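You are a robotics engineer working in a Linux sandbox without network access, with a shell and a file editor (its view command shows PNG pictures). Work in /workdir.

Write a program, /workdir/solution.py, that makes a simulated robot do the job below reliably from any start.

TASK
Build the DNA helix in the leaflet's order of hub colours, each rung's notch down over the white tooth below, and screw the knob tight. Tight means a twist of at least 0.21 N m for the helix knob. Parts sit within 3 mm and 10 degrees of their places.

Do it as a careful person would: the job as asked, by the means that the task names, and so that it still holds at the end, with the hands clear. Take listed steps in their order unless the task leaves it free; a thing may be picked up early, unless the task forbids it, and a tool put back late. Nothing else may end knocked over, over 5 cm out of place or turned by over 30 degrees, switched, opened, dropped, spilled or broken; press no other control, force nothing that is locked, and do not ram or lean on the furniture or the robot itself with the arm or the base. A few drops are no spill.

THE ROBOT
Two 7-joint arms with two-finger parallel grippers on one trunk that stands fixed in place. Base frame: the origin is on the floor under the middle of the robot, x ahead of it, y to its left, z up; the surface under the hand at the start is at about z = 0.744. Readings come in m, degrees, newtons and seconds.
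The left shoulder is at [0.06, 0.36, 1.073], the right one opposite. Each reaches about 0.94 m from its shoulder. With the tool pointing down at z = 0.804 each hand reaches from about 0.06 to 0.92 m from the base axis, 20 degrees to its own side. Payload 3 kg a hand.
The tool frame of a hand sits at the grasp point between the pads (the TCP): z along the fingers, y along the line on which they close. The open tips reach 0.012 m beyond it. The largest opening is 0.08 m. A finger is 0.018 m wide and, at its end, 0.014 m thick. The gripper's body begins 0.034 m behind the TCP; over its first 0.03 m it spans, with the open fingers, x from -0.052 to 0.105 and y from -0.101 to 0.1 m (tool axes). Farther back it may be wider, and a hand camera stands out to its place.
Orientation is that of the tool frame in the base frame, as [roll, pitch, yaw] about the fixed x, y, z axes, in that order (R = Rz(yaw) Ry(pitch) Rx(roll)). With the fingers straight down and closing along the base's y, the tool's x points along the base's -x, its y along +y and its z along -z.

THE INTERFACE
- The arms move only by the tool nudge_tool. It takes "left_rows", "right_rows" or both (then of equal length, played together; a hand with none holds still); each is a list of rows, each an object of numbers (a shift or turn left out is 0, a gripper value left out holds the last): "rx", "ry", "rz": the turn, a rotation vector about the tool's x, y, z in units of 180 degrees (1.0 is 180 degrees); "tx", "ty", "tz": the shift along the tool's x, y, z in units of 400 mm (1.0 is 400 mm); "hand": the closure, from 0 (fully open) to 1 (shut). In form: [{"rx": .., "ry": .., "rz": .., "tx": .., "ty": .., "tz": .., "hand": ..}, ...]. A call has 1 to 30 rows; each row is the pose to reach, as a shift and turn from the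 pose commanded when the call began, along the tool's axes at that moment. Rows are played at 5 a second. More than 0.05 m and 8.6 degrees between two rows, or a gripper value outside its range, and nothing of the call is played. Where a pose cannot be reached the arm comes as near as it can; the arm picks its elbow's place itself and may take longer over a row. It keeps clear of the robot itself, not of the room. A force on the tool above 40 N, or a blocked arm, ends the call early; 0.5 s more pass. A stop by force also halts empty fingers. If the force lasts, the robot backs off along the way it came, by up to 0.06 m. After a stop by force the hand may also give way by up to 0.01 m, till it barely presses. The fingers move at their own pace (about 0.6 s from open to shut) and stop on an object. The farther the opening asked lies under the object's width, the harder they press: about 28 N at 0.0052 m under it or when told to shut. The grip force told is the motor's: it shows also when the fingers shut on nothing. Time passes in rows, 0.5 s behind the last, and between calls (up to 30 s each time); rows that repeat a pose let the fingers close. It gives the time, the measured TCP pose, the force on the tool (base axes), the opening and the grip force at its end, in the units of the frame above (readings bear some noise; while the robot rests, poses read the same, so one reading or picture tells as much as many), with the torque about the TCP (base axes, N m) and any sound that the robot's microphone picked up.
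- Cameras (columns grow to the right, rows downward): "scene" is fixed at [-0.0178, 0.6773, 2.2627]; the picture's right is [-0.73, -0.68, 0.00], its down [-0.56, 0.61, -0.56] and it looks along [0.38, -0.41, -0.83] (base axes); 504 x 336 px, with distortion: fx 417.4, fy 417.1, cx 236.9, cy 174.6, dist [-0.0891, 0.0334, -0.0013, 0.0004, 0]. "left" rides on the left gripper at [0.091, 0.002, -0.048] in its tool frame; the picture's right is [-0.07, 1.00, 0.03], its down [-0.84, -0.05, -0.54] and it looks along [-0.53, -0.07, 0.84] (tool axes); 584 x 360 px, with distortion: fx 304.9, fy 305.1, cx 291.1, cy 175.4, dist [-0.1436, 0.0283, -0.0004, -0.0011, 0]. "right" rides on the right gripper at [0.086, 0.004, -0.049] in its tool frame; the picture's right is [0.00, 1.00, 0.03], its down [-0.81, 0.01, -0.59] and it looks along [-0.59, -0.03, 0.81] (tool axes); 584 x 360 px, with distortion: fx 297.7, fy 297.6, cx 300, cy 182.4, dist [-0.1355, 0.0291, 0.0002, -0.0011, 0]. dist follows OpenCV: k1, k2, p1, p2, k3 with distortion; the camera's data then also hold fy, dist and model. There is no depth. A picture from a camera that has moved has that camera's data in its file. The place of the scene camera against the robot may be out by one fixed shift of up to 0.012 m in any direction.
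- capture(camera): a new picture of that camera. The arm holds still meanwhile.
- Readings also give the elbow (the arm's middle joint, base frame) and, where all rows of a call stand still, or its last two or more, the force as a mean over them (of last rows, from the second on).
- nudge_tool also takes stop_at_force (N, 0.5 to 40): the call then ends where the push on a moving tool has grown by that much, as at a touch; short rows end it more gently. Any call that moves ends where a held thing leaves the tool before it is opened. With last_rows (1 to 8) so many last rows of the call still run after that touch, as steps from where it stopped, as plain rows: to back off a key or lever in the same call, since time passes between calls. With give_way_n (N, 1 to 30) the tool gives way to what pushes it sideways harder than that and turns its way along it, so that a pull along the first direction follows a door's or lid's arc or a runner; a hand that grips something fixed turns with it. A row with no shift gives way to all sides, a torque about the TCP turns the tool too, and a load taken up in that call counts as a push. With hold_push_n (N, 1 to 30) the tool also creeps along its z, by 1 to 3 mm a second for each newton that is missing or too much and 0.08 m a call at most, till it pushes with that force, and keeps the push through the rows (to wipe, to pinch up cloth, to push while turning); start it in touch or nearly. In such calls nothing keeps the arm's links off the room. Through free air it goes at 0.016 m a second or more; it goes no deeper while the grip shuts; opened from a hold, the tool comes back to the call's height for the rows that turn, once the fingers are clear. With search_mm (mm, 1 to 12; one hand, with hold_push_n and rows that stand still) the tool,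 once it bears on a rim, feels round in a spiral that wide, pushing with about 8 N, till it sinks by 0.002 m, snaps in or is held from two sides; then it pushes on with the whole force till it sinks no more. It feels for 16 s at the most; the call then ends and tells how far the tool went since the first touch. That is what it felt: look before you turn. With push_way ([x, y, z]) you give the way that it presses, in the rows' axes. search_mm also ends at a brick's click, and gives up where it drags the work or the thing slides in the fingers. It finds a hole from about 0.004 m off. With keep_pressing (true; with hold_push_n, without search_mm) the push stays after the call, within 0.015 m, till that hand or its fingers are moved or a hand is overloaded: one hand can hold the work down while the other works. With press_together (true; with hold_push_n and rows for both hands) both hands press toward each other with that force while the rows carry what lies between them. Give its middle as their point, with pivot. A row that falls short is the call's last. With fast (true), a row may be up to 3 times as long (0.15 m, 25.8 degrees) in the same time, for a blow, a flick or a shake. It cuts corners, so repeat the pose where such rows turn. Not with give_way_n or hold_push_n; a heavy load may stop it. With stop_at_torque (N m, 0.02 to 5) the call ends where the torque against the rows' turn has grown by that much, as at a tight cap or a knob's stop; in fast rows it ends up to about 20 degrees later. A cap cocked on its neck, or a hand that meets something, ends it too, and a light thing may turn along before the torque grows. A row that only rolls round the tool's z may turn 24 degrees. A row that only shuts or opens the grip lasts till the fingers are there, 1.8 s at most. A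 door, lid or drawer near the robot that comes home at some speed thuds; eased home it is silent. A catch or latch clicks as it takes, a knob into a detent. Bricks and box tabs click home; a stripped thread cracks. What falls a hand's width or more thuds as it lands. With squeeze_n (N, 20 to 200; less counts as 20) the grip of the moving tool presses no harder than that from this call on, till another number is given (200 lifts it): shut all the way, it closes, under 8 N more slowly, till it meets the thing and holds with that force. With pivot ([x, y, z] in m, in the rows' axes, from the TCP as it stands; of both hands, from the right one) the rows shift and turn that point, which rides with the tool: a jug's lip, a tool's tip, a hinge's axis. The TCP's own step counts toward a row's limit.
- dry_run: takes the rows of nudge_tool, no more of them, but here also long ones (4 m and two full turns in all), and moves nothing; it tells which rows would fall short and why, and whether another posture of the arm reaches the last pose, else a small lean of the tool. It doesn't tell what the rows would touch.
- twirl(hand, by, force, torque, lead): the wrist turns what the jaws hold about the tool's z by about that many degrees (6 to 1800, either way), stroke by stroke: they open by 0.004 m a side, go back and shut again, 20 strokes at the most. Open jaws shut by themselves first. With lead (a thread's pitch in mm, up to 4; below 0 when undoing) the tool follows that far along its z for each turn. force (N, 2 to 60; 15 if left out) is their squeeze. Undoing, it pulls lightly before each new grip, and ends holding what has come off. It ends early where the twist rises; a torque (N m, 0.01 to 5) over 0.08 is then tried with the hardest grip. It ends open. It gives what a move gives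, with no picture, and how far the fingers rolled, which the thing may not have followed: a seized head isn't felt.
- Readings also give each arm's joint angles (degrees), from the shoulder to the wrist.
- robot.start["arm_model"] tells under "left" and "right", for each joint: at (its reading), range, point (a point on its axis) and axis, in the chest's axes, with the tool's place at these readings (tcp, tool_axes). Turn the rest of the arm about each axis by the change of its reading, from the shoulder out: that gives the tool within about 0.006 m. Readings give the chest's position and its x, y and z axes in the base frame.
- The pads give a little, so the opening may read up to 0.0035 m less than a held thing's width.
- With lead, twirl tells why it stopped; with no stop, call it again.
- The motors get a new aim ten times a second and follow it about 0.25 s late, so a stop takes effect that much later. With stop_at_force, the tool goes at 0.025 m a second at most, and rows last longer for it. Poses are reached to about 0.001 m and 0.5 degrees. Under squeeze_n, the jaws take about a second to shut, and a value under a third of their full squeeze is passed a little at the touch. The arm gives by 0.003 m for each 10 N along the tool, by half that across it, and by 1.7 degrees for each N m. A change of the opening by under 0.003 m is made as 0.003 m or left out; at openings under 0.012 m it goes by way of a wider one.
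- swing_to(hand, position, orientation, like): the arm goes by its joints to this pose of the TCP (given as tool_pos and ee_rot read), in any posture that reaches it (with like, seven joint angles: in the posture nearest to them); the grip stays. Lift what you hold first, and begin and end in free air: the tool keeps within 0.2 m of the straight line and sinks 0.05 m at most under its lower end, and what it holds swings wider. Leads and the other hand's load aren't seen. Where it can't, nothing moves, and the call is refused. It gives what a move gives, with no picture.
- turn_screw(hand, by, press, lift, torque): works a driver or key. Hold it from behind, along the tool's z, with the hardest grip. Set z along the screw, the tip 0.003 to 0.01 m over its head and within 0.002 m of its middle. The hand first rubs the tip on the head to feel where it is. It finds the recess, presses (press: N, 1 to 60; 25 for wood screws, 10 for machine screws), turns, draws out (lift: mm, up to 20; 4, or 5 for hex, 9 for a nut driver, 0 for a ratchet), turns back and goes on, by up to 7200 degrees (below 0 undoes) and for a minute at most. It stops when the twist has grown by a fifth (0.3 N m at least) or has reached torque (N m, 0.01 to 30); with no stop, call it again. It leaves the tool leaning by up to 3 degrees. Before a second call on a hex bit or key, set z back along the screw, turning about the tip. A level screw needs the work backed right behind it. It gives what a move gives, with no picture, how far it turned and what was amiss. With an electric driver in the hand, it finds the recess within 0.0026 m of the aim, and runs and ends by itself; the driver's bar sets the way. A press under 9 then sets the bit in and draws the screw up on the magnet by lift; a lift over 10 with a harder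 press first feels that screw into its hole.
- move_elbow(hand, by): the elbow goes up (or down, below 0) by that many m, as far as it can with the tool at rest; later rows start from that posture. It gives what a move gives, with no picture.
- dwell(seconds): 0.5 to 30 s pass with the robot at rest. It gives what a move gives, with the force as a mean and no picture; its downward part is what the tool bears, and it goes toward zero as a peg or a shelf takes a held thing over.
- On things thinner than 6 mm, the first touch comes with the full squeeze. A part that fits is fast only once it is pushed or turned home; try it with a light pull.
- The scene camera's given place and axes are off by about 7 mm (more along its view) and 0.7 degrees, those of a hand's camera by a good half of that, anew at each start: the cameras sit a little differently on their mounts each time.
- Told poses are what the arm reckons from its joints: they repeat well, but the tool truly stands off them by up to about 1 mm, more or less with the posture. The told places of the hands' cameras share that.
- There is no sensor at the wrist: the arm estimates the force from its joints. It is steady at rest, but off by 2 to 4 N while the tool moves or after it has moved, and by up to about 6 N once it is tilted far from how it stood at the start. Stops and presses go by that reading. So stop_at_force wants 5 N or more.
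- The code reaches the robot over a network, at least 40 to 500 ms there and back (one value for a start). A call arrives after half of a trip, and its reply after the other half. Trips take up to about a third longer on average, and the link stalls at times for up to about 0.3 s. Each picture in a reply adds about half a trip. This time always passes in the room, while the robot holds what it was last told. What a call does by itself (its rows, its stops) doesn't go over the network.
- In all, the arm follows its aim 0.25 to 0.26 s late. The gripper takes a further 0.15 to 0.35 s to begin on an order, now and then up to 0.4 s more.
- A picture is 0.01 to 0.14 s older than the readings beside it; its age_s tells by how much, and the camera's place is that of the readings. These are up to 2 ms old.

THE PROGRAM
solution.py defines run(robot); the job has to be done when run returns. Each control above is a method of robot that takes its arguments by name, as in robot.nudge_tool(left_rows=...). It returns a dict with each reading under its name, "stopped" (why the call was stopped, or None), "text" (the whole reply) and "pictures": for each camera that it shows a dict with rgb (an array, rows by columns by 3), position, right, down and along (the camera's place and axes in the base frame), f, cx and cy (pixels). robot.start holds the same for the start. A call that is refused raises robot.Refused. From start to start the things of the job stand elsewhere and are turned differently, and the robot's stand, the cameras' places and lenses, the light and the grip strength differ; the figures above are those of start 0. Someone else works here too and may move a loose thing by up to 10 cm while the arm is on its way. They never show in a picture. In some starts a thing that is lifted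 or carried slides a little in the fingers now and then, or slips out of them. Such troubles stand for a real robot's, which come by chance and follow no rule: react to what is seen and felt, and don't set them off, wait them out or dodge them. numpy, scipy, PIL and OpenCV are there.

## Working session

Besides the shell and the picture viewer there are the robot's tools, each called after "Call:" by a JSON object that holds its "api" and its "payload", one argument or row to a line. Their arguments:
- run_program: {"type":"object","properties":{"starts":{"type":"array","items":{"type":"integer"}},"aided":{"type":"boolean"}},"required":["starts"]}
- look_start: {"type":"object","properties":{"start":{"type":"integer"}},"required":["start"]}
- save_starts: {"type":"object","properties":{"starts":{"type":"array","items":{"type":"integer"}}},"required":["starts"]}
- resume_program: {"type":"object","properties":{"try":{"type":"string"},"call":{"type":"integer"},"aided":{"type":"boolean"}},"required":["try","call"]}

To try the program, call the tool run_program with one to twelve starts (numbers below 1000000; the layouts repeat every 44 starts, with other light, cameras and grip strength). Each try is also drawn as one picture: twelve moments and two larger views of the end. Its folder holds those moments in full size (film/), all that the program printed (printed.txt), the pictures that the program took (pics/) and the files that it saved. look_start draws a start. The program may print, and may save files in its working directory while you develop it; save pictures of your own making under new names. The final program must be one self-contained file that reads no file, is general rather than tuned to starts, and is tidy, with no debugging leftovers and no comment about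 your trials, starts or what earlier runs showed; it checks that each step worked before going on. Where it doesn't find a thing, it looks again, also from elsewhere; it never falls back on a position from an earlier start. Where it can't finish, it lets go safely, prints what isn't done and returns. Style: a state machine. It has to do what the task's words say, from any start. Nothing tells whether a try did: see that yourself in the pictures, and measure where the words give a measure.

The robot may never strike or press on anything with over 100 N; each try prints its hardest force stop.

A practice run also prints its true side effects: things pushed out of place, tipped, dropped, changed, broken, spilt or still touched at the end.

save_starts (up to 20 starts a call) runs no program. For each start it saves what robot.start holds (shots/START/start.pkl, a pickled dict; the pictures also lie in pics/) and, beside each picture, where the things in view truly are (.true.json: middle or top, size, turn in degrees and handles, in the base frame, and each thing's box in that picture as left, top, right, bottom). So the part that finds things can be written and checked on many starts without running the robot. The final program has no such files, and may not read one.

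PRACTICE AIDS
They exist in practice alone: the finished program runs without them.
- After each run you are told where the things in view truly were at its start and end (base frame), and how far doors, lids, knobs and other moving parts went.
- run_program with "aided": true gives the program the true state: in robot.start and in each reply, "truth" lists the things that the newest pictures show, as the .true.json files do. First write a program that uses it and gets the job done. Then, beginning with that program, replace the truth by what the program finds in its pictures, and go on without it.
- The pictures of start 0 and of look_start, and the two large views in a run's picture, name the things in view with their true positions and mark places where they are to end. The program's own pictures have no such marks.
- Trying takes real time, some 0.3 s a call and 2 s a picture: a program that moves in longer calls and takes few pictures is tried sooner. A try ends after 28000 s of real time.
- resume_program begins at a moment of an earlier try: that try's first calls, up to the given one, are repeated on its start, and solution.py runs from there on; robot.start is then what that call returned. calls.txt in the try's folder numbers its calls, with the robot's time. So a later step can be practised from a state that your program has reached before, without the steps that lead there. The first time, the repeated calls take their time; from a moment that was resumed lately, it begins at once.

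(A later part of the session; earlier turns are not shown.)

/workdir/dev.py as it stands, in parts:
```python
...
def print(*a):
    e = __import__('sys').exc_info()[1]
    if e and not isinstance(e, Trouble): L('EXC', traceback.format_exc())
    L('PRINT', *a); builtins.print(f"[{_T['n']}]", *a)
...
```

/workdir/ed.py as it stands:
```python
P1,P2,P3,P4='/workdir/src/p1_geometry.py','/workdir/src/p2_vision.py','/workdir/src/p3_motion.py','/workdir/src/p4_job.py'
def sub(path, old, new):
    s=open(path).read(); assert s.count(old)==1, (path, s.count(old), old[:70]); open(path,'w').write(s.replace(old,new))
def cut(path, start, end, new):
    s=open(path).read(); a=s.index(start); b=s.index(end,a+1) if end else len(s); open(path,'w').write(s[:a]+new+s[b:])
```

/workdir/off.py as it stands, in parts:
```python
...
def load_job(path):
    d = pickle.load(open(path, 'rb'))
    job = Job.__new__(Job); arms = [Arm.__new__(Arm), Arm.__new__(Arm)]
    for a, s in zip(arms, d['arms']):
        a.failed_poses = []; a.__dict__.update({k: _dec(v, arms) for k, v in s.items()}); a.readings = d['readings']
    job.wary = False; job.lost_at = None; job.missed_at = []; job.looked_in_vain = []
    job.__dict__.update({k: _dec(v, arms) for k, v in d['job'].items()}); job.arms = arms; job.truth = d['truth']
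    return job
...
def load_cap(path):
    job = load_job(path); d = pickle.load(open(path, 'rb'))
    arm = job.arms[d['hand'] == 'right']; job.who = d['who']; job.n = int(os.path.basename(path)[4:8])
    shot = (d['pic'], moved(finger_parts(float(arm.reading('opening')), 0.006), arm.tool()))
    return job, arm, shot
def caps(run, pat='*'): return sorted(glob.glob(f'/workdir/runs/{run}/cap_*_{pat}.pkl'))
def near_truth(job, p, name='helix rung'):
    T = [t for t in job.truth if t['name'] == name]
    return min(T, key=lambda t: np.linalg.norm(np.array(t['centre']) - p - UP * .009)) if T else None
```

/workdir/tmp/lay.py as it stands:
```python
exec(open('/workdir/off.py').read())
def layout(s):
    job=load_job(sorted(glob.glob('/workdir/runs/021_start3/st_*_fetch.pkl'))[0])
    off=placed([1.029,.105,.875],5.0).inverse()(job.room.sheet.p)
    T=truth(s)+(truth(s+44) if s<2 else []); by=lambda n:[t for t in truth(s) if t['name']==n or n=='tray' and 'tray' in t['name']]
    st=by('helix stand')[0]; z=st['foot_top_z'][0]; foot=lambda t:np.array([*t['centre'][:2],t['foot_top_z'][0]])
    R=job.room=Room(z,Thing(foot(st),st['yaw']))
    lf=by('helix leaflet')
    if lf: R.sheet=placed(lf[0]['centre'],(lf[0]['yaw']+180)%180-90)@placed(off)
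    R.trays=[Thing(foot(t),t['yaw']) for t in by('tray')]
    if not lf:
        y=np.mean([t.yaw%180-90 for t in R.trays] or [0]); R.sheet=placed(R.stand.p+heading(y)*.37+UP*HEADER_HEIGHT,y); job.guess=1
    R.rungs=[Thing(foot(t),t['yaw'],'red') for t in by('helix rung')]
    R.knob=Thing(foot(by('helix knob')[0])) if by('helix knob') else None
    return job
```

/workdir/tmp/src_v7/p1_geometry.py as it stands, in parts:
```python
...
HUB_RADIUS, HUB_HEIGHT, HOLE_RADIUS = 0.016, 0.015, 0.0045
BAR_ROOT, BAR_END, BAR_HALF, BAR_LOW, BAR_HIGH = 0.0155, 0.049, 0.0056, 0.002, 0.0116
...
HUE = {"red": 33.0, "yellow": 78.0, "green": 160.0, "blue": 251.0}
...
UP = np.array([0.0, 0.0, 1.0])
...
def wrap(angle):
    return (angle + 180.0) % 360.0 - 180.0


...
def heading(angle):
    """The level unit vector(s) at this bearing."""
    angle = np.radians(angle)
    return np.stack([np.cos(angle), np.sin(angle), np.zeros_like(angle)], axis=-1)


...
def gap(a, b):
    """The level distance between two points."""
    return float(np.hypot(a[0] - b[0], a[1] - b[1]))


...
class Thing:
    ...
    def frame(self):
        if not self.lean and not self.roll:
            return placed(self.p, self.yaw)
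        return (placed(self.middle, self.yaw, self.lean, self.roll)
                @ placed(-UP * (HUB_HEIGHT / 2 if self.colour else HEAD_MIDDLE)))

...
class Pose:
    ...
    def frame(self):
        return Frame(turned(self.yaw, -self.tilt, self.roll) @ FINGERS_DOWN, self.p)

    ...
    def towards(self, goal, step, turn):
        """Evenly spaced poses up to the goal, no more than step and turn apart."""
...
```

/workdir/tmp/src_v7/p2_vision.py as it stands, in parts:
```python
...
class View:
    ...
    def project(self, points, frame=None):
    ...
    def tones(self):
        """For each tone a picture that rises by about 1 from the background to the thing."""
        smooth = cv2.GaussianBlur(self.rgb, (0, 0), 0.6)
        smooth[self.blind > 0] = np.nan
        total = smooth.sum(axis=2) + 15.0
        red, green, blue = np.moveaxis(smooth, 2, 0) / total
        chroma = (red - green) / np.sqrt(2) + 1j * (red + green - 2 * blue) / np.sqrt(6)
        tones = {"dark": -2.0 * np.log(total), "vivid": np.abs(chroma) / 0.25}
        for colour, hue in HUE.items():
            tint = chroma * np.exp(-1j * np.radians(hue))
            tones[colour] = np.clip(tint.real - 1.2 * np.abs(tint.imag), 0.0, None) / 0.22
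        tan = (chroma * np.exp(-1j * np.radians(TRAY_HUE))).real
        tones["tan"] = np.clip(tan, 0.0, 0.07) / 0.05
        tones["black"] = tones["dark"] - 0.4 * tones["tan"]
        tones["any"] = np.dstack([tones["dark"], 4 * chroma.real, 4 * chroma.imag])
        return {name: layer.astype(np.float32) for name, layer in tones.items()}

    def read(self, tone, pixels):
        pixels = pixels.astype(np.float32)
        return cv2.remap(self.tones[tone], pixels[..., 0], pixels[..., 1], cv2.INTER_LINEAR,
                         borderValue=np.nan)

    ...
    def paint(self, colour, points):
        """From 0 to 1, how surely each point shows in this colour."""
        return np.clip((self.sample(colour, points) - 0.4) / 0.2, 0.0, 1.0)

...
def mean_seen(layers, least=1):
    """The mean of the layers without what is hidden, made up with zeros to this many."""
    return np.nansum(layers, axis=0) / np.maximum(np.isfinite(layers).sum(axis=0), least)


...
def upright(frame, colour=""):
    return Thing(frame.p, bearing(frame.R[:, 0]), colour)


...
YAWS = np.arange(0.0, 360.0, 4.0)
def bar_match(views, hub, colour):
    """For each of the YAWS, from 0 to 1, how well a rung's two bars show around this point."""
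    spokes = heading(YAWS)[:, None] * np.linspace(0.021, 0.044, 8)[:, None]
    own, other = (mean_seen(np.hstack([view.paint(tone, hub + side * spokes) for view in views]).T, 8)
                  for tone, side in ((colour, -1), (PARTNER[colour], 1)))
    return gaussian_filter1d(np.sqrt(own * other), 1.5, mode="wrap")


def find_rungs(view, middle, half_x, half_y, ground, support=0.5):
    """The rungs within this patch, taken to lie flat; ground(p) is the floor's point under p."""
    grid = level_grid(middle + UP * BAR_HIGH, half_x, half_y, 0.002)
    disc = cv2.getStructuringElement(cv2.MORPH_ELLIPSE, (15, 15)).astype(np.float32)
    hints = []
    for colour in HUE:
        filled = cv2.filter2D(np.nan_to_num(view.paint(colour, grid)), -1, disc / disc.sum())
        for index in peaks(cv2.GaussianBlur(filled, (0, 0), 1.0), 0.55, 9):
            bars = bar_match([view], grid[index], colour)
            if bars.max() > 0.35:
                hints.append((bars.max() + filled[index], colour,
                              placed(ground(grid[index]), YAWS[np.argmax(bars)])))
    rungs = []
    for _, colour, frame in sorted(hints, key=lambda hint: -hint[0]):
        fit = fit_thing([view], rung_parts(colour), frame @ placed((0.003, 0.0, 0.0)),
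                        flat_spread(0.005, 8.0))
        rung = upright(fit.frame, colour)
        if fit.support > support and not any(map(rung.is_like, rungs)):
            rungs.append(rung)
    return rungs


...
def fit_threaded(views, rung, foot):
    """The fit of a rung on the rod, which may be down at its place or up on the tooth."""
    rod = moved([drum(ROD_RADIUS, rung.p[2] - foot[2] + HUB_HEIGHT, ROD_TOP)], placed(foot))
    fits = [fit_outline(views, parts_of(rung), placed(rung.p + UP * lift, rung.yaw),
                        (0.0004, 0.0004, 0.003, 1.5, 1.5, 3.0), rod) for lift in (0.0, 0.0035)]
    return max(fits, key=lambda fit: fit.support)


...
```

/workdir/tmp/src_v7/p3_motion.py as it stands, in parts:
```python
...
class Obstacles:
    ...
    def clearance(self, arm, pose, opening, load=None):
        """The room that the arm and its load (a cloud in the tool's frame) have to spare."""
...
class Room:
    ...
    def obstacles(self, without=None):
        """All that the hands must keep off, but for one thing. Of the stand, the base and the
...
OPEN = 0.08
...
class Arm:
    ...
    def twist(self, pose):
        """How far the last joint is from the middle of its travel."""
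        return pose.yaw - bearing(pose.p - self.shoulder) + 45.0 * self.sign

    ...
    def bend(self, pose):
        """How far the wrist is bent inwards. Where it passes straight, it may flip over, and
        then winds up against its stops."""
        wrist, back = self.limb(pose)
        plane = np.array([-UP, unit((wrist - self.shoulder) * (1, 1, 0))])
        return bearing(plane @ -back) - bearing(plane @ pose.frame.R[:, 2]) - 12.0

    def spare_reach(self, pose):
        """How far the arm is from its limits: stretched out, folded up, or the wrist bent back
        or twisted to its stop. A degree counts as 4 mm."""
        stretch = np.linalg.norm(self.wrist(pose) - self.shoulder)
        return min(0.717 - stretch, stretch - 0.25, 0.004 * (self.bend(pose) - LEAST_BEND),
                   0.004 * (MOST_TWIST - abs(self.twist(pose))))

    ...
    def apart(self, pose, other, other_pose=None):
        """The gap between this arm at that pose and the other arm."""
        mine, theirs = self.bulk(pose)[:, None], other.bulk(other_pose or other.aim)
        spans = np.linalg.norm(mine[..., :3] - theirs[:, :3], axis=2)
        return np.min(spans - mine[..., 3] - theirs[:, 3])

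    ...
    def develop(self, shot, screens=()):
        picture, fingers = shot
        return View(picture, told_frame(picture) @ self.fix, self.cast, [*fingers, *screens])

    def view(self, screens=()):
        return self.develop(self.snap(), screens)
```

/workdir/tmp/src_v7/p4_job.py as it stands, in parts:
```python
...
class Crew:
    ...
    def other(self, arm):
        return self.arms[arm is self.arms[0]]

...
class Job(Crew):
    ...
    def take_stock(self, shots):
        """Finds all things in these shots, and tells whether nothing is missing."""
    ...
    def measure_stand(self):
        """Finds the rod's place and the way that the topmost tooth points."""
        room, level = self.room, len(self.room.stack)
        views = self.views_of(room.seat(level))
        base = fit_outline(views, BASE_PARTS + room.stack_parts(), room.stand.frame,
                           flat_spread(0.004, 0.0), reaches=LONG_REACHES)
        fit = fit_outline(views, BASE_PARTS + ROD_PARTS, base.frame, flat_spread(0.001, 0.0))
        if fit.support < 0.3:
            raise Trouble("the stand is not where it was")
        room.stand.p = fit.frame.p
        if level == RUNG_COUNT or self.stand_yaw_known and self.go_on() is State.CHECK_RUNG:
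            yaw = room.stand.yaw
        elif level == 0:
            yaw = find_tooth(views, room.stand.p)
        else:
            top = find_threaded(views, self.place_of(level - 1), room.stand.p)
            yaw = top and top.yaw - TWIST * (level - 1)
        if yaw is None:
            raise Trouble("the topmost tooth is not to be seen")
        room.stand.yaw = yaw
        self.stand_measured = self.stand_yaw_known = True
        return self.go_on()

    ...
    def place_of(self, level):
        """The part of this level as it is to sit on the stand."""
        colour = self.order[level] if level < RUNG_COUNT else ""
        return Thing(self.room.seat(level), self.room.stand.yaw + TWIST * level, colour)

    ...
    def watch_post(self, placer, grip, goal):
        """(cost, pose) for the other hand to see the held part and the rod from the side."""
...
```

```bash
cd /workdir && cat src/p1_geometry.py; cat vt.py | head -40
```

```text
"""Builds the DNA helix in the leaflet's order and screws the knob tight.

Each rung is fetched from its tray and laid on the bare table, taken again by one bar with
the hand leaning away from the hub (so that the hand passes the rod), lined up over the rod
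while the other hand's camera watches, and led all the way down on to the tooth below.
Lengths are in metres, angles in degrees, and places in the base frame unless told otherwise.
"""
from collections import Counter, deque, namedtuple
from dataclasses import dataclass, field, replace
from enum import Enum, auto
from functools import cached_property, lru_cache
from heapq import heappop, heappush
from itertools import count, islice, product

import cv2
import numpy as np
from scipy.ndimage import gaussian_filter1d, maximum_filter1d
from scipy.optimize import least_squares
from scipy.spatial.transform import Rotation

# ---------------------------------------------------------------------------- the kit
# A rung's own frame: origin under the hub, the bar of the hub's colour along -x, the notch
# along -y. The stand's frame is that of the lowest rung, at the height of the table.
RUNG_COUNT = 10
TWIST, NOTCH = 36.0, -90.0
HUB_RADIUS, HUB_HEIGHT, HOLE_RADIUS = 0.016, 0.015, 0.0045
BAR_ROOT, BAR_END, BAR_HALF, BAR_LOW, BAR_HIGH = 0.0155, 0.049, 0.0056, 0.002, 0.0116
RUNG_HALF, CAP_ORBIT, CAP_HALF = 0.058, 0.053, 0.0165
TOOTH_ORBIT, TOOTH_HEIGHT = 0.012, 0.004
BASE_RADIUS, BASE_HEIGHT, COLLAR_TOP = 0.0648, 0.0145, 0.026
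ROD_RADIUS, ROD_TOP, THREAD_LENGTH, PITCH = 0.004, 0.191, 0.016, 0.00125
KNOB_RADIUS, KNOB_HEIGHT, STEM_RADIUS, STEM_HEIGHT = 0.016, 0.021, 0.007, 0.007
HEAD_RADIUS, HEAD_MIDDLE, FALLEN_LEAN = 0.0146, 0.014, 44.0
TRAY_HALF, TRAY_FLOOR, TRAY_RIM, TRAY_WALL = (0.155, 0.1125), 0.004, 0.016, 0.003
SHEET_WIDTH, SHEET_LEAN = 0.42, 28.0
HEADER_HEIGHT, HEADER_END, LETTER_SIZE = 0.2545, 0.18, 0.00784
PARTNER = {"red": "green", "green": "red", "blue": "yellow", "yellow": "blue"}
HUE = {"red": 33.0, "yellow": 78.0, "green": 160.0, "blue": 251.0}
TRAY_HUE = 72.0

# ---------------------------------------------------------------------------- geometry
UP = np.array([0.0, 0.0, 1.0])
FINGERS_DOWN = np.diag([-1.0, 1.0, -1.0])


def wrap(angle):
    return (angle + 180.0) % 360.0 - 180.0


def unit(vector):
    return vector / np.linalg.norm(vector)


def heading(angle):
    """The level unit vector(s) at this bearing."""
    angle = np.radians(angle)
    return np.stack([np.cos(angle), np.sin(angle), np.zeros_like(angle)], axis=-1)


def bearing(vector):
    return np.degrees(np.arctan2(vector[1], vector[0]))


def gap(a, b):
    """The level distance between two points."""
    return float(np.hypot(a[0] - b[0], a[1] - b[1]))


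def turned(yaw=0.0, pitch=0.0, roll=0.0):
    """Rz(yaw) Ry(pitch) Rx(roll)."""
    angles = np.radians([yaw, pitch, roll])
    (cz, cy, cx), (sz, sy, sx) = np.cos(angles), np.sin(angles)
    return np.array([[cz * cy, cz * sy * sx - sz * cx, cz * sy * cx + sz * sx],
                     [sz * cy, sz * sy * sx + cz * cx, sz * sy * cx - cz * sx],
                     [-sy, cy * sx, cy * cx]])


class Frame(namedtuple("Frame", "R p")):
    """A rigid placement: axes as the columns of R, origin p."""

    def __call__(self, points):
        return np.asarray(points) @ self.R.T + self.p

    def __matmul__(self, inner):
        return Frame(self.R @ inner.R, self(inner.p))

    def inverse(self):
        return Frame(self.R.T, -self.R.T @ self.p)

    def offset(self, other):
        """How far the two frames lie apart, a degree counting as 1.5 mm."""
        turn = np.degrees(Rotation.from_matrix(self.R.T @ other.R).magnitude())
        return max(np.linalg.norm(self.p - other.p), 0.0015 * turn)


def placed(p, yaw=0.0, pitch=0.0, roll=0.0):
    return Frame(turned(yaw, pitch, roll), np.asarray(p, float))


@dataclass(eq=False)
class Thing:
    """Something at rest: p is the point under its middle, as low as it reaches. A fallen thing
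    may lean about its y and roll about its x."""
    p: np.ndarray
    yaw: float = 0.0
    colour: str = ""
    lean: float = 0.0
    roll: float = 0.0

    @property
    def frame(self):
        if not self.lean and not self.roll:
            return placed(self.p, self.yaw)
        return (placed(self.middle, self.yaw, self.lean, self.roll)
                @ placed(-UP * (HUB_HEIGHT / 2 if self.colour else HEAD_MIDDLE)))

    @property
    def middle(self):
        """The middle of a rung's hub, or of the knob's head."""
        *level, cosine = turned(0.0, self.lean, self.roll)[:, 2]
        sine = np.hypot(*level)
        if self.colour:
            return self.p + UP * (HUB_RADIUS * sine + HUB_HEIGHT / 2 * abs(cosine))
        return self.p + UP * max(STEM_RADIUS * sine + HEAD_MIDDLE * cosine,
                                 HEAD_RADIUS * sine + (HEAD_MIDDLE - STEM_HEIGHT) * abs(cosine))

    @property
    def fallen(self):
        """The angle by which it has fallen over; 0 if it would come to rest upright."""
        angle = self.roll if self.colour else self.lean
        return angle if abs(angle) > 25.0 else 0.0

    def around(self, middle):
        return replace(self, p=self.p + middle - self.middle)

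    def tipped(self, angle):
        """The same thing if it had fallen over by this angle."""
        return replace(self, lean=0.0, roll=angle) if self.colour else replace(self, lean=angle)

    @property
    def name(self):
        return f"{self.colour} rung" if self.colour else "knob"

    def is_like(self, other):
        """Whether both are sightings of the same thing. A fallen rung may lie across another."""
        alike = self.colour == other.colour and abs(wrap(self.yaw - other.yaw)) < 25.0
        return gap(self.p, other.p) < (0.028 if alike else 0.01)

    def turnings(self):
        """All ways to tell how it lies; there are several for the knob, as it is round."""
        if self.colour:
            return [self]
        if self.lean % 180:
            return [self, replace(self, yaw=self.yaw + 180.0, lean=-self.lean)]
        return [replace(self, yaw=yaw) for yaw in range(0, 360, 20)]


@dataclass(frozen=True, eq=False)
class Pose:
    """A place of the TCP. At yaw 0 the hand's camera looks along +x; a positive tilt swings
    the fingers forward, which brings the camera down. Yaw counts on past a half turn."""
    p: np.ndarray
    yaw: float
    tilt: float = 0.0
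    roll: float = 0.0

    @staticmethod
    def of(frame, near):
        """The pose of a tool's frame, with its yaw counted near the one given."""
        angles = Rotation.from_matrix(frame.R @ FINGERS_DOWN).as_euler("ZYX", degrees=True)
        return Pose(frame.p, near + wrap(angles[0] - near), -angles[1], angles[2])

    @cached_property
    def frame(self):
        return Frame(turned(self.yaw, -self.tilt, self.roll) @ FINGERS_DOWN, self.p)

    def shifted(self, shift):
        return replace(self, p=self.p + shift)

    def at_height(self, z):
        return self.shifted(UP * (z - self.p[2]))

    def backed_off(self, distance):
        return self.shifted(-self.frame.R[:, 2] * distance)

    def towards(self, goal, step, turn):
        """Evenly spaced poses up to the goal, no more than step and turn apart."""
        swing = np.array([goal.yaw - self.yaw, goal.tilt - self.tilt, goal.roll - self.roll])
        shift = goal.p - self.p
        steps = int(np.ceil(max(np.linalg.norm(shift) / step, np.linalg.norm(swing) / turn, 1)))
        start = np.array([self.yaw, self.tilt, self.roll])
        return [Pose(self.p + shift * share, *(start + swing * share))
                for share in np.arange(1, steps + 1) / steps]
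# offline helpers for the vision part
import pickle,glob,json,time,sys
import os
for _f in sorted(glob.glob('/workdir/src/p[1-4]_*.py')): exec(compile(open(_f).read(),_f,'exec'))
def snaps(run,tag='*'):
    out=[]
    for f in sorted(glob.glob(f'/workdir/runs/{run}/snap_*_{tag}.pkl')):
        d=pickle.load(open(f,'rb')); d['name']=os.path.basename(f)[5:-4]
        c=np.array(d['pic']['position']); r=d['read']
        d['hand']=min(('left','right'),key=lambda h:np.linalg.norm(c-r[h+'_tool_pos']))
        e=r[d['hand']+'_ee_rot']; d['tool']=placed(r[d['hand']+'_tool_pos'],e[2],e[1],e[0]); d['opening']=r[d['hand']+'_opening']
        out.append(d)
    return out
def truth(s):
    things={}
    for f in glob.glob(f'/workdir/shots/{s}/pics/*.true.json'):
        for t in json.load(open(f))['things']: things[(t['name'],tuple(t['centre']))]=t
    return list(things.values())
def mkview(d,cast,fix=None):
    fr=told_frame(d['pic'])
    if fix is not None: fr=fr@fix
    return View(d['pic'],fr,cast,moved(finger_parts(d['opening'],0.006),d['tool']))
def draw(view,items,scale=2,box=None,g=0.7):
    im=(255*np.clip(view.rgb/255.,0,1)**g).astype(np.uint8)[...,::-1].copy()
    im[view.blind>0]//=2
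    im=cv2.resize(im,None,fx=scale,fy=scale,interpolation=cv2.INTER_CUBIC)
    for fr,parts,scr in items:
        for tone,pts,nrm in outline(view,fr,parts,scr):
            for u in view.project(fr(pts)):
                cv2.circle(im,(int(round((u[0]+.5)*scale-.5)),int(round((u[1]+.5)*scale-.5))),0 if scale<3 else 1,(255,0,255),-1)
    if box is not None: im=im[int(box[1]*scale):int(box[3]*scale),int(box[0]*scale):int(box[2]*scale)]
    return im[::-1,::-1]
def tile(ims,cols,out):
    H=max(i.shape[0] for i in ims); W=max(i.shape[1] for i in ims)
    ims=[cv2.copyMakeBorder(np.ascontiguousarray(i),0,H-i.shape[0],0,W-i.shape[1],0) for i in ims]
    while len(ims)%cols: ims.append(np.zeros_like(ims[0]))
    cv2.imwrite(out,np.vstack([np.hstack(ims[i:i+cols]) for i in range(0,len(ims),cols)]))
np.set_printoptions(precision=4,suppress=True,linewidth=160)
```

```bash
cd /workdir && ls runs | cut -d_ -f1 | uniq -c | tail -16 | tr '\n' ' '; cat > tmp/h1.py <<'E'
exec(open('/workdir/off.py').read())
runs={}
for r in sorted(os.listdir('/workdir/runs')):
    if '_start' in r and len(caps(r))>80: runs[int(r.split('start')[1].split('_')[0])]=r
print(len(runs))
out={}
def hc(v,pts):
    px=np.round(v.project(pts)).astype(int)
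    if px.min()<0 or px[:,0].max()>=584 or px[:,1].max()>=360 or v.blind[px[:,1],px[:,0]].any(): return None
    rgb=np.median(v.picture['rgb'][px[:,1],px[:,0]]/v.cast,axis=0); r,g,b=rgb/(rgb.sum()+15); c=(r-g)/2**.5+1j*(r+g-2*b)/6**.5
    return np.degrees(np.angle(c))%360,abs(c),rgb.sum()
for s,r in sorted(runs.items()):
    D={}
    for f in caps(r):
        if not any(k in f for k in('fetch','check_rung')): continue
        try: j,a,sh=load_cap(f)
        except Exception as e: continue
        v=a.develop(sh)
        ring=UP*HUB_HEIGHT+0.011*heading(YAWS)
        if 'check_rung' in f and len(j.room.stack)<10:
            g=j.place_of(len(j.room.stack)); x=hc(v,g.p+ring)
            if x and x[1]>0.08: D.setdefault((g.colour,'s'),[]).append(x)
        elif 'look_down' in j.who:
            for g in j.room.rungs:
                x=hc(v,g.p+ring)
                if x and x[1]>0.08 and abs(wrap(x[0]-HUE[g.colour]))<35: D.setdefault((g.colour,'t'),[]).append(x)
    out[s]=D
    print(s,r[:3],' | '.join(f"{c[0]} "+' '.join((f"{np.median(np.array(D[c,k])[:,0]):.0f}/{np.median(np.array(D[c,k])[:,1]):.2f}" if (c,k) in D else '-') for k in 'ts') for c in HUE),flush=True)
pickle.dump(out,open('/workdir/tmp/h1.pkl','wb'))
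E
timeout 560 python tmp/h1.py
```

```text
      4 021       2 024       5 025       1 026       1 027       1 028       1 029       1 031       1 032       3 033      12 034      12 035 34
2 021 r - 41/0.34 | y - 87/0.20 | g - 167/0.18 | b - 255/0.25
3 021 r - 39/0.33 | y - 81/0.30 | g - 153/0.18 | b - 256/0.22
6 024 r - 31/0.33 | y - 83/0.21 | g - 156/0.18 | b - 250/0.22
7 025 r - 39/0.33 | y - 80/0.33 | g - 165/0.19 | b - 253/0.25
12 032 r 37/0.34 - | y 82/0.25 - | g 162/0.18 - | b 253/0.25 -
13 025 r - 27/0.32 | y - 72/0.29 | g - 155/0.20 | b - 249/0.23
20 034 r 38/0.36 39/0.33 | y 79/0.32 82/0.34 | g 159/0.20 156/0.13 | b 254/0.24 257/0.20
21 034 r 30/0.35 29/0.32 | y 75/0.31 77/0.27 | g 149/0.24 158/0.19 | b 250/0.25 250/0.21
22 034 r 35/0.35 35/0.31 | y 76/0.31 79/0.27 | g 152/0.21 152/0.17 | b 253/0.22 251/0.25
23 033 r 38/0.38 39/0.33 | y 79/0.30 79/0.27 | g 160/0.19 165/0.18 | b 256/0.24 251/0.17
24 021 r - 37/0.30 | y - 83/0.23 | g - 162/0.14 | b - 254/0.23
25 021 r - 42/0.37 | y - 85/0.18 | g - 165/0.17 | b - 254/0.18
26 035 r 37/0.36 36/0.30 | y 78/0.34 82/0.28 | g 154/0.25 161/0.21 | b 251/0.23 246/0.23
27 024 r - 31/0.33 | y - 75/0.24 | g - 153/0.22 | b - 248/0.23
28 034 r 29/0.35 29/0.30 | y 73/0.29 75/0.26 | g 148/0.19 158/0.19 | b 250/0.22 250/0.25
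29 034 r 31/0.33 32/0.28 | y 77/0.25 77/0.26 | g 157/0.20 162/0.17 | b 251/0.22 249/0.22
30 035 r 32/0.32 29/0.29 | y 74/0.28 77/0.22 | g 155/0.18 147/0.17 | b 250/0.21 246/0.18
31 034 r 23/0.31 26/0.31 | y 72/0.28 70/0.22 | g 154/0.22 156/0.19 | b 250/0.24 249/0.22
33 034 r 35/0.33 37/0.31 | y 78/0.30 86/0.21 | g 159/0.18 152/0.16 | b 254/0.21 255/0.19
34 035 r 30/0.33 28/0.30 | y 75/0.29 74/0.28 | g 153/0.20 159/0.19 | b 249/0.23 250/0.22
36 035 r 34/0.37 32/0.32 | y 74/0.30 78/0.24 | g 156/0.22 159/0.14 | b 253/0.21 253/0.19
37 025 r - 32/0.33 | y - 74/0.30 | g - 161/0.20 | b - 252/0.25
38 035 r 36/0.42 36/0.37 | y 79/0.36 77/0.33 | g 156/0.24 153/0.20 | b 253/0.25 256/0.17
39 035 r 35/0.36 33/0.32 | y 76/0.31 76/0.29 | g 156/0.21 164/0.19 | b 249/0.25 250/0.21
40 035 r 35/0.37 34/0.34 | y 77/0.31 82/0.30 | g 152/0.20 163/0.20 | b 255/0.24 253/0.25
41 035 r 25/0.33 24/0.28 | y 72/0.31 78/0.24 | g 146/0.23 154/0.22 | b 251/0.24 247/0.25
42 028 r - - | y - - | g - - | b - -
43 035 r 40/0.41 41/0.34 | y 80/0.38 78/0.35 | g 156/0.23 165/0.20 | b 254/0.28 253/0.26
68 025 r - 32/0.32 | y - 76/0.30 | g - 155/0.16 | b - 249/0.20
95 033 r 34/0.31 35/0.31 | y 77/0.32 77/0.30 | g 161/0.22 161/0.20 | b 251/0.21 250/0.23
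99 035 r 27/0.36 27/0.33 | y 73/0.33 79/0.25 | g 151/0.23 154/0.19 | b 247/0.26 246/0.24
107 035 r 31/0.38 32/0.36 | y 74/0.35 77/0.32 | g 155/0.22 159/0.24 | b 251/0.22 252/0.29
113 033 r 39/0.42 39/0.37 | y 79/0.37 80/0.30 | g 158/0.20 168/0.17 | b 256/0.21 255/0.24
125 035 r 27/0.32 26/0.32 | y 72/0.30 98/0.14 | g 149/0.22 157/0.18 | b 249/0.24 248/0.22
```

```bash
cd /workdir && for f in v3 v4 v6; do echo "== $f"; cat tmp/$f.py; done; cat jam.py; cat ev.sh sh.sh
```

```text
== v3
# replays surveys with the new de-duplication, wary on
exec(open('/workdir/off.py').read())
runs=sorted(glob.glob('/workdir/runs/02[45]*')+glob.glob('/workdir/runs/030*'))[int(sys.argv[1])::2]; n=0
for run in runs:
    fs=caps(os.path.basename(run),'survey*'); groups=[]; last=-99
    for f in fs:
        k=int(os.path.basename(f)[4:8])
        if k-last>8: groups.append([])
        groups[-1].append(f); last=k
    for g in groups[:1]+groups[3:6]:
        if len(g)<4: continue
        job=load_cap(g[3])[0]; job.wary=True
        shots=[(job.arms['right' in os.path.basename(f)],load_cap(f)[2]) for f in g[:4]]
        job.take_stock(shots); R=job.room; n+=1
        if len(R.rungs)+len(R.stack)!=10:
            print(run[-11:],job.n,job.calibrated,len(R.rungs),len(R.stack),R.rod_taken,[(r.colour,r.p[:2].round(3).tolist(),round(r.yaw),near_truth(job,r.p)['yaw'],round(gap(r.p,near_truth(job,r.p)['centre']),3)) for r in R.rungs if gap(r.p,near_truth(job,r.p)['centre'])>.012 or abs(wrap(r.yaw-near_truth(job,r.p)['yaw']))>10][:3])
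print(n)
== v4
# 6-DoF fit on flat rungs in calibration views
exec(open('/workdir/off.py').read())
for run in ['025_start13','025_start42','030_start12']:
    ref=load_job(sorted(glob.glob(f'/workdir/runs/{run}/st_*_fetch.pkl'))[0])
    for side in (0,1):
        arm=ref.arms[side]; views=[arm.develop(load_cap(f)[2]) for f in caps(run,'calibrate_'+arm.side)]
        views=[views[i] for i in (1,3,4,6) if i<len(views)]
        for r in sorted(ref.room.rungs,key=lambda r:gap(r.p,arm.shoulder))[:3]:
            t0=time.time(); s,g=rung_as_it_lies(views,replace(r,p=r.p+(.008,-.006,0),yaw=r.yaw+5)); t=near_truth(ref,r.p)
            print(run[-4:],r.colour[0],round(s,2),((g.p-[*t['centre'][:2],t['foot_top_z'][0]])*1000).round(1),round(wrap(g.yaw-t['yaw']),1),round(g.lean,1),round(g.roll,1),round(lettering(views,g),1),round(time.time()-t0,1))
== v6
# all saved odd cases: summary of fits
exec(open('/workdir/off.py').read())
CASES=[('031_start12',292),('031_start12',474),('032_start12',661),('032_start12',702),('032_start12',791),('032_start12',835),('032_start12',969),('032_start12',1129)]
def case(run,n):
    fs=[f for f in caps(run) if int(os.path.basename(f)[4:8])<=n][-4:]
    L=[load_cap(f) for f in fs]; views=[a.develop(s,j.room.screens()) for j,a,s in L]; job=L[-1][0]
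    c=views[0].on_level(views[0].centre,job.room.table); t=min([t for t in job.truth if t['name']=='helix rung'],key=lambda t:gap(t['centre'],c)-.03*bool(t['tilt']))
    hint=min(job.room.rungs,key=lambda r:gap(r.p,t['centre']))
    return views,hint,t
if __name__=='__main__':
  ims=[]
  for run,n in CASES:
    views,hint,t=case(run,n); t0=time.time(); s,g=rung_as_it_lies(views,hint)
    print(n,hint.colour,'sup',round(s,2),'d',((g.middle-t['centre'])*1000).round(1),'yaw',round(wrap(g.yaw-t['yaw']),1),'lean',round(g.lean,1),'roll',round(g.roll,1),'tilt',t['tilt'],'hint d',((hint.middle-t['centre'])*1000).round(0),round(wrap(hint.yaw-t['yaw'])),round(time.time()-t0,1))
    if str(n) in sys.argv[1:]:
      for v in views:
        u=v.project(g.middle); ims.append(draw(v,[(g.frame,rung_parts(g.colour)[:5],())],2,(max(u[0]-110,0),max(u[1]-90,0),u[0]+110,u[1]+90)))
  if ims: tile(ims,4,'/workdir/tmp/odd2.png')
# jam.py RUN...: threadings that were let go above the seat
import sys,re,glob
tot=0
for d in sorted(sum([glob.glob(f'/workdir/runs/{r}*') for r in sys.argv[1:]],[])):
    L=open(d+'/log.txt').read().split('\n'); table=None; out=[]
    for i,l in enumerate(L):
        if m:=re.search(r'\] table \w+ (\S+)',l): table=float(m[1])
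        if (m:=re.search(r'^\[(\d+) .*STATE thread level (\d)$',l)):
            lev=int(m[2]); z=None; info=''; F0=None; Fs=[]
            for k in L[i+1:]:
                if 'STATE' in k: break
                if q:=re.search(r"stop_at_force': (\d)\.0\} \[\S+ \S+ (\S+)\].* F (\[.*?\])",k): z=float(q[2]); Fs.append(eval(q[3]))
                if q:=re.search(r'sight_held d (\[.*?\]) (\[.*?\]).*tilt (\d+)',k): info=re.sub(r' +',' ',f'{q[1]}{q[2]} t{q[3]}')
            tot+=1
            if z and z-table-.016-.026-.015*lev>.003: out.append(f'{m[1]} L{lev} h{(z-table-.016)*1000:.0f} {info}')
    if out: print(d.split('/')[-1],' | '.join(out))
print(tot)
#!/bin/bash
grep -E "PRINT|lies|righting|DROP|\] pick|close|ODD|UNTANGLE|EXC" runs/$1/log.txt | sed -E 's/ [0-9]+s\]/]/; s/  +/ /g; s/, /,/g' | awk -F'[][]' -v a=${2:-0} -v b=${3:-99999} '$2>=a && $2<=b' | cut -c1-140 | head -${4:-50}
#!/bin/bash
# sh.sh RUN a b [width]: short view of log lines between calls a and b
awk -v a=$2 -v b=$3 '{n=substr($1,2)+0} n>=a&&n<=b' /workdir/runs/$1/log.txt | grep -v capture | sed -E "s/ [0-9]+s\]/]/; s/nudge //; s/ T \[[^]]*\]//; s/ J \[[^]]*\]//; s/'stop_at_force': //; s/\{\}//; s/stopped in //; s/\((left|right) hand\): the//; s/  +/ /g; s/, /,/g" | cut -c1-${4:-150}
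```

```bash
cd /workdir && cp -r src tmp/src_v7b && cat > tmp/r1.py <<'E'
# regression: find_threaded on multi-view groups, surveys, sight_held
exec(open('/workdir/off.py').read())
if len(sys.argv)>2:
    for _f in sorted(glob.glob(sys.argv[2]+'/p[1-4]_*.py')): exec(compile(open(_f).read(),_f,'exec'))
def num(f): return int(os.path.basename(f)[4:8])
def groups(fs,d=12):
    G=[];last=-99
    for f in fs:
        if num(f)-last>d: G.append([])
        G[-1].append(f); last=num(f)
    return G
runs=[r for r in sorted(os.listdir('/workdir/runs')) if r[:3] in('033','034','035')]
def parts(views,goal,foot):
    bars = bar_match(views, goal.p + UP * BAR_HIGH, goal.colour)
    top = goal.p + UP * HUB_HEIGHT + 0.011 * heading(YAWS)[None]
    hub = mean_seen(np.ravel([view.paint(goal.colour, top) for view in views]))
    fit = fit_threaded(views, replace(goal, yaw=YAWS[np.argmax(bars)]), foot)
    return bars.max(),hub,fit
if sys.argv[1]=='t':
  R=[];N=[]
  for r in runs:
    for g in groups(caps(r,'check_rung*'))[:14]:
        g=g[-6:]
        if len(g)<3: continue
        L=[load_cap(f) for f in g]; job=L[-1][0]; views=[a.develop(s) for j,a,s in L if 'views_of' in j.who]; k=len(job.room.stack); goal=job.place_of(k)
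        t=near_truth(job,goal.p); there=np.linalg.norm(t['centre']-goal.p-UP*.009)<.008
        b,h,fit=parts(views,goal,job.room.stand.p)
        if there:
            R.append((b,h,fit.support,wrap(upright(fit.frame).yaw-t['yaw']),(fit.frame.p[2]-goal.p[2])*1000))
            if b<.6 or h<.7 or fit.support<.45: print(r,job.n,goal.colour,np.round(R[-1],2))
            if k==9: continue
            goal=job.place_of(k+1); b,h,fit=parts(views,goal,job.room.stand.p)
        N.append((b,h,fit.support))
        if b>.3 and h>.3 and fit.support>.2: print('NEG',r,job.n,goal.colour,len(job.room.stack),there,np.round(N[-1],2),round((fit.frame.p[2]-goal.p[2])*1000,1))
  print(len(R),np.percentile(R,[0,5,50,95,100],axis=0).round(2)); print(len(N),np.percentile(N,[50,95,100],axis=0).round(2))
else:
  n=bad=0
  for r in runs:
    G=[g for g in groups(caps(r,'survey*'),8) if len(g)>=4]
    for g in G[:1]+G[1:5]:
        job=load_cap(g[3])[0]
        job.take_stock([(job.arms['right' in os.path.basename(f)],load_cap(f)[2]) for f in g[:4]]); R=job.room; n+=1
        wrong=[(x.colour,x.p[:2].round(3).tolist()) for x in R.rungs if gap(x.p,near_truth(job,x.p)['centre'])>.015 or abs(wrap(x.yaw-near_truth(job,x.p)['yaw']))>10]
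        if len(R.rungs)+len(R.stack)+(R.rod_taken and len(R.stack)<10)!=10 or wrong: bad+=1; print(r,job.n,job.calibrated,len(R.rungs),len(R.stack),R.rod_taken,dict(Counter(dict(red=3,green=2,blue=2,yellow=3))-Counter(x.colour for x in R.rungs+R.stack)),wrong,flush=True)
  print(n,bad)
E
python - <<'E'
import sys; sys.path.insert(0,'/workdir')
from ed import *
sub(P1,'''HUE = {"red": 33.0, "yellow": 78.0, "green": 160.0, "blue": 251.0}
''','''# For each paint: its hue, how far off that it still counts, and its chroma in poor light.
PAINTS = {"red": (33.0, 40.0, 0.22), "yellow": (78.0, 40.0, 0.22),
          "green": (157.0, 60.0, 0.18), "blue": (251.0, 60.0, 0.21)}
''')
sub(P2,'''        for colour, hue in HUE.items():
            tint = chroma * np.exp(-1j * np.radians(hue))
            tones[colour] = np.clip(tint.real - 1.2 * np.abs(tint.imag), 0.0, None) / 0.22
''','''        for colour, (hue, span, depth) in PAINTS.items():
            tint = chroma * np.exp(-1j * np.radians(hue)) / depth
            tones[colour] = np.clip(tint.real - np.abs(tint.imag) / np.tan(np.radians(span)), 0, None)
''')
sub(P2,"for colour in HUE:","for colour in PAINTS:")
E
(timeout 570 python tmp/r1.py t tmp/src_v7b > tmp/r1_old.txt 2>&1 &) ; timeout 570 python tmp/r1.py t > tmp/r1_new.txt 2>&1; sleep 5; tail -30 tmp/r1_old.txt; echo; tail -30 tmp/r1_new.txt
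```

```text
033_start23 410 green [ 0.61  0.61  0.64 -0.09 -0.22]
034_start22 757 green [ 0.6   0.59  0.53 -0.46 -0.75]
034_start30 258 red [ 0.58  0.86  0.55  0.41 -1.04]
034_start30 360 green [0.59 0.6  0.51 1.14 0.48]
034_start33 570 green [ 0.59  0.61  0.55  0.09 -0.64]
035_start30 681 green [ 0.53  0.46  0.45 -0.43  0.48]
035_start30 721 green [ 0.52  0.44  0.46 -0.19  0.79]
035_start30 788 green [ 0.52  0.43  0.46 -0.28  0.19]
035_start30 854 green [ 0.52  0.42  0.48 -0.43  0.39]
035_start30 918 green [ 0.54  0.46  0.47 -0.44  0.5 ]
035_start30 985 green [ 0.52  0.44  0.47 -0.37  0.45]
035_start30 1054 green [ 0.53  0.44  0.48 -0.61  0.28]
035_start30 1123 green [ 0.53  0.45  0.47 -0.52  0.48]
035_start38 723 green [ 0.6   0.69  0.59  0.01 -0.71]
035_start43 325 green [ 0.71  0.7   0.72 -0.02 -0.2 ]
57 [[ 0.52  0.42  0.45 -2.   -1.4 ]
 [ 0.52  0.44  0.47 -0.79 -1.15]
 [ 0.68  0.82  0.64 -0.14 -0.51]
 [ 0.8   0.91  0.72  0.94  0.48]
 [ 0.83  0.95  0.75  1.3   0.79]]
54 [[0.04 0.   0.09]
 [0.25 0.29 0.13]
 [0.34 0.38 0.18]]

57 [[ 0.62  0.73  0.48 -1.9  -1.41]
 [ 0.67  0.74  0.5  -0.85 -1.17]
 [ 0.72  0.82  0.66 -0.09 -0.63]
 [ 0.81  0.91  0.74  1.08  0.57]
 [ 0.84  0.95  0.76  1.34  0.93]]
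54 [[0.05 0.   0.09]
 [0.27 0.29 0.13]
 [0.34 0.38 0.17]]
```

```bash
cd /workdir && (timeout 570 python tmp/r1.py s tmp/src_v7b > tmp/r1_old.txt 2>&1 &) ; timeout 570 python tmp/r1.py s > tmp/r1_new.txt 2>&1; sleep 3; tail -30 tmp/r1_old.txt; echo; tail -30 tmp/r1_new.txt
```

```text
033_start95 448 True 6 3 False {'yellow': 1} []
034_start21 306 True 8 1 False {'blue': 1} []
034_start30 14 False 9 0 False {'red': 1} []
034_start30 80 True 9 0 False {'red': 1} []
034_start30 123 True 9 0 False {'red': 1} []
034_start30 397 True 6 3 False {'red': 1} []
034_start30 461 True 6 3 False {'red': 1} []
035_start107 14 False 10 0 False {} [('blue', [0.823, -0.112])]
035_start30 14 False 9 0 False {'red': 1} []
035_start30 81 True 9 0 False {'red': 1} []
035_start30 125 True 8 0 False {'red': 2} []
035_start30 736 True 3 6 False {'green': 1} []
035_start36 101 True 9 0 False {'yellow': 1} []

033_start95 448 True 6 3 False {'yellow': 1} []
034_start21 306 True 8 1 False {'blue': 1} []
035_start107 14 False 10 0 False {} [('blue', [0.822, -0.111])]
035_start30 736 True 3 6 False {'green': 1} []
102 4
```

```bash
cd /workdir && grep -E "^\[(448|306|736) " runs/033_start95/log.txt | cut -c1-200 | tail -3; grep -E "^\[306 " runs/034_start21/log.txt | cut -c1-200| tail -3; ./ev.sh 033_start95 380 560 12; ./ev.sh 034_start21 250 400 10; echo; ./ev.sh 035_start40 500 900 14
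```

```text
[448 751s] stock False 6 rungs 2 trays; stand [0.6946 0.0125 0.7417] knob [ 0.8994 -0.2924  0.7417] true [0.901, -0.293, 0.752] yaw -49.0 tilt 0 z [0.742, 0.763]
[736 1258s]     nudge l 14 {'stop_at_force': 6.0} [0.6889, 0.0485, 0.9417] [179.9, 27.1, 97.9] F [-1.1, 0.5, 1.0] T [0.02, -0.21, 0.19] op 0.0109 J [13, 30, 12, 102, 29, 38, -81]  
[736 1258s] feel_in 33 True [0. 0.]
[306 510s]   capture right 60
[306 510s] stock False 8 rungs 2 trays; stand [ 0.6258 -0.0037  0.7409] knob [ 0.8244 -0.2935  0.7409] true [0.826, -0.294, 0.751] yaw 175.0 tilt 0 z [0.74, 0.761]
[382] close yellow [ 0.5102 -0.0298 0.7417] 38.3 0 0 true [0.51,-0.03,0.751] yaw 39.0 tilt 0 z [0.742,0.761]
[393] pick True right w 0.0114 tilt 0.0 op 0.028 cost 0.0 true [0.51,-0.03,0.801] yaw 39.0 tilt 0 z [0.792,0.811]
[405] close yellow [0.485 0.1281 0.7417] 77.0 0 0 true [0.485,0.128,0.751] yaw 77.0 tilt 0 z [0.742,0.761]
[425] PRINT FETCH: the left arm was stopped: stopped in row 6 (left hand): the held thing left the tool; the commanded pose is now the measu
[477] lies 4 0.68 [0.4702 0.1487 0.7492] 80 1.1 -1.3 letters 3.01
[477] close yellow [0.4702 0.1487 0.7417] 79.5 0 0 true [0.47,0.149,0.751] yaw 80.0 tilt 0 z [0.742,0.761]
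[490] pick True right w 0.0114 tilt 0.0 op 0.028 cost 0.0 true [0.47,0.149,0.801] yaw 80.0 tilt 0 z [0.792,0.811]
[512] lies 4 0.73 [ 0.512 -0.0287 0.7492] 40 -0.1 -1.4 letters 2.55
[512] close yellow [ 0.512 -0.0287 0.7417] 39.9 0 0 true [0.512,-0.028,0.751] yaw 40.0 tilt 0 z [0.742,0.761]
[524] pick True left w 0.0114 tilt 27.0 op 0.026 cost 0.0 true [0.512,-0.029,0.801] yaw 40.0 tilt 0 z [0.792,0.811]
[525] PRINT ALIGN: the left arm was stopped: stopped in row 5 (left hand): the held thing left the tool; the commanded pose is now the measu
[559] lies 4 0.7 [ 0.5604 -0.0153 0.7491] -28 0.2 -1.4 letters 2.35
[250] pick True left w 0.0114 tilt 27.0 op 0.026 cost 0.0 true [0.481,0.095,0.799] yaw -137.0 tilt 0 z [0.79,0.809]
[262] UNTANGLE left
[286] PRINT THREAD: the left arm does not get to [0.695 0.003 0.865]
[355] close green [0.6312 0.2919 0.7449] -75.5 0 0 true [0.631,0.291,0.754] yaw -76.0 tilt 0 z [0.744,0.763]
[368] pick True left w 0.0114 tilt 0.0 op 0.028 cost 0.0 true [0.631,0.291,0.804] yaw -75.0 tilt 0 z [0.794,0.813]
[380] close green [0.4804 0.0957 0.7409] -137.6 0 0 true [0.48,0.095,0.75] yaw -139.0 tilt 0 z [0.74,0.759]
[395] pick True left w 0.0114 tilt 27.0 op 0.026 cost 0.0 true [0.48,0.096,0.8] yaw -137.0 tilt 0 z [0.79,0.809]

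[518] close blue [ 0.5453 -0.2942 0.7344] 58.3 0 0 true [0.545,-0.295,0.743] yaw 58.0 tilt 0 z [0.734,0.753]
[531] pick True right w 0.0114 tilt 0.0 op 0.028 cost 0.0 true [0.545,-0.295,0.794] yaw 58.0 tilt 0 z [0.784,0.803]
[542] close blue [ 0.4035 -0.0175 0.7304] 26.4 0 0 true [0.404,-0.018,0.74] yaw 27.0 tilt 0 z [0.73,0.749]
[555] pick True left w 0.0114 tilt 27.0 op 0.026 cost 0.0 true [0.403,-0.017,0.79] yaw 26.0 tilt 0 z [0.78,0.799]
[557] PRINT ALIGN: no free way for the right hand
[592] lies 4 0.76 [ 0.4049 -0.0143 0.7386] -124 -0.4 -2.5 letters 3.33
[592] close blue [ 0.4049 -0.0143 0.7304] -124.3 0 0 true [0.406,-0.015,0.74] yaw -123.0 tilt 0 z [0.73,0.749]
[608] pick True left w 0.0114 tilt 27.0 op 0.026 cost 0.0 true [0.405,-0.014,0.79] yaw -124.0 tilt 0 z [0.78,0.799]
[610] PRINT ALIGN: no free way for the right hand
[647] lies 4 0.76 [ 0.404 -0.0177 0.7381] -122 0.2 -1.0 letters 3.42
[647] close blue [ 0.404 -0.0177 0.7304] -122.5 0 0 true [0.404,-0.018,0.74] yaw -123.0 tilt 0 z [0.73,0.749]
[663] pick True left w 0.0114 tilt 27.0 op 0.026 cost 0.0 true [0.404,-0.018,0.789] yaw -122.0 tilt 0 z [0.779,0.799]
[667] PRINT ALIGN: no free way for the right hand
[705] lies 4 0.73 [ 0.4043 -0.0192 0.7381] -121 0.0 -1.2 letters 3.39
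```

```bash
cd /workdir && cat > tmp/c1.py <<'E'
exec(open('/workdir/off.py').read())
job=load_job(glob.glob('/workdir/runs/035_start40/st_0557_recover.pkl')[0])
p=job.placer; w=job.other(p); print('stand',job.room.stand.p,'placer',p.side,p.aim,'\nwatcher',w.aim)
c,post=job.watch_post(p,p.grip,job.goal); print(c,post,'spare',w.spare_reach(post),'bend',w.bend(post),'apart',w.apart(post,p),'twist',w.twist(post))
ob=job.room.obstacles()
for q in w.aim.towards(post,0.03,10): print(q.p,round(q.yaw),round(q.tilt),'spare',round(w.spare_reach(q),3),'bend',round(w.bend(q)),'apart',round(w.apart(q,p),3),'clr',round(ob.clearance(w,q,OPEN),3))
E
python tmp/c1.py
```

```text
stand [ 0.5648 -0.1141  0.7304] placer left Pose(p=array([ 0.5752, -0.0801,  0.9455]), yaw=np.float64(-107.00000000000006), tilt=np.float64(27.0), roll=np.float64(0.0)) 
watcher Pose(p=array([ 0.38  , -0.45  ,  1.0604]), yaw=np.float64(0.0), tilt=np.float64(0.0), roll=np.float64(0.0))
0.3333333333333333 Pose(p=array([ 0.3775, -0.0692,  0.9679]), yaw=np.float64(-17.000000000000057), tilt=52.0, roll=0.0) spare 0.038104229369885945 bend 13.640850545378928 apart 0.060724339419708055 twist -104.48682129203908Traceback (most recent call last):
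  File "/workdir/tmp/c1.py", line 5, in <module>
    ob=job.room.obstacles()
  File "/workdir/src/p3_motion.py", line 174, in obstacles
    post(self.stand.p, BASE_RADIUS + 0.002, 0.017)]
    ~~~~^^^^^^^^^^^^^^^^^^^^^^^^^^^^^^^^^^^^^^^^^^
TypeError: 'Pose' object is not callable
```

```bash
cd /workdir && sed -i 's/\bpost\b/wp/g' tmp/c1.py && python tmp/c1.py | tail -15; cat tmp/f2.py; cat tmp/f2_0n.txt | head -5
```

```text
0.3333333333333333 Pose(p=array([ 0.3775, -0.0692,  0.9679]), yaw=np.float64(-17.000000000000057), tilt=52.0, roll=0.0) spare 0.038104229369885945 bend 13.640850545378928 apart 0.060724339419708055 twist -104.48682129203908
[ 0.3798 -0.4228  1.0538] -1 4 spare 0.039 bend 58 apart 0.242 clr 0.04
[ 0.3796 -0.3956  1.0472] -2 7 spare 0.017 bend 54 apart 0.222 clr 0.04
[ 0.3795 -0.3684  1.0406] -4 11 spare -0.003 bend 49 apart 0.199 clr 0.04
[ 0.3793 -0.3412  1.034 ] -5 15 spare -0.021 bend 44 apart 0.177 clr 0.04
[ 0.3791 -0.314   1.0274] -6 19 spare -0.036 bend 39 apart 0.157 clr 0.04
[ 0.3789 -0.2868  1.0208] -7 22 spare -0.046 bend 34 apart 0.137 clr 0.04
[ 0.3788 -0.2596  1.0141] -9 26 spare -0.052 bend 29 apart 0.12 clr 0.04
[ 0.3786 -0.2324  1.0075] -10 30 spare -0.053 bend 23 apart 0.105 clr 0.04
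[ 0.3784 -0.2052  1.0009] -11 33 spare -0.048 bend 19 apart 0.093 clr 0.04
[ 0.3782 -0.178   0.9943] -12 37 spare -0.039 bend 15 apart 0.084 clr 0.04
[ 0.3781 -0.1508  0.9877] -13 41 spare -0.025 bend 13 apart 0.079 clr 0.04
[ 0.3779 -0.1236  0.9811] -15 45 spare -0.007 bend 12 apart 0.069 clr 0.04
[ 0.3777 -0.0964  0.9745] -16 48 spare 0.014 bend 12 apart 0.062 clr 0.04
[ 0.3775 -0.0692  0.9679] -17 52 spare 0.038 bend 14 apart 0.061 clr 0.04
exec(open('/workdir/tmp/lay.py').read())
for s in range(int(sys.argv[1]),44,2):
    try: job=layout(s)
    except IndexError: print(s,'nostand'); continue
    R=job.room; out=[]; t0=time.time()
    costs=[]
    pl=job.placings(job.place_of(0)); pk=job.placings(job.place_of(10))
    for level in range(11):
        g=job.place_of(level); p=job.placings(g)
        out.append('%s%.1f'%(p[0][0].side[0],min(job.placing_cost(*p[0],w) for w in g.turnings())) if p else 'NONE')
        if level<10: R.stack.append(g)
    R.stack.pop()
    for th in R.rungs+[R.knob]*bool(R.knob):
        q=pl if th.colour else pk; plan=job.plan_fetch(th,q,R) if q else None; costs.append('NONE' if plan is None else '%.0f'%plan.cost)
    print(s,'guess'*hasattr(job,'guess'),max(out,key=lambda o:o[1:]),out[-1],'|',*costs)
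0 guess l1.2 l1.2 | 0 -1 0 0 0 0 0 0 -1 0 0
2 guess l1.0 l1.0 | 0 0 0 21 1 0 0 0 0 0 0
4 guess l1.1 l1.1 | 0 1 4 0 0 0 0 0 0 0 0
6 guess r1.2 r1.2 | 1 0 0 0 3 0 0 0 0 0 0
8  l1.1 l1.1 | 0 0 -1 0 0 0 0 -1 -1 0 -1
```

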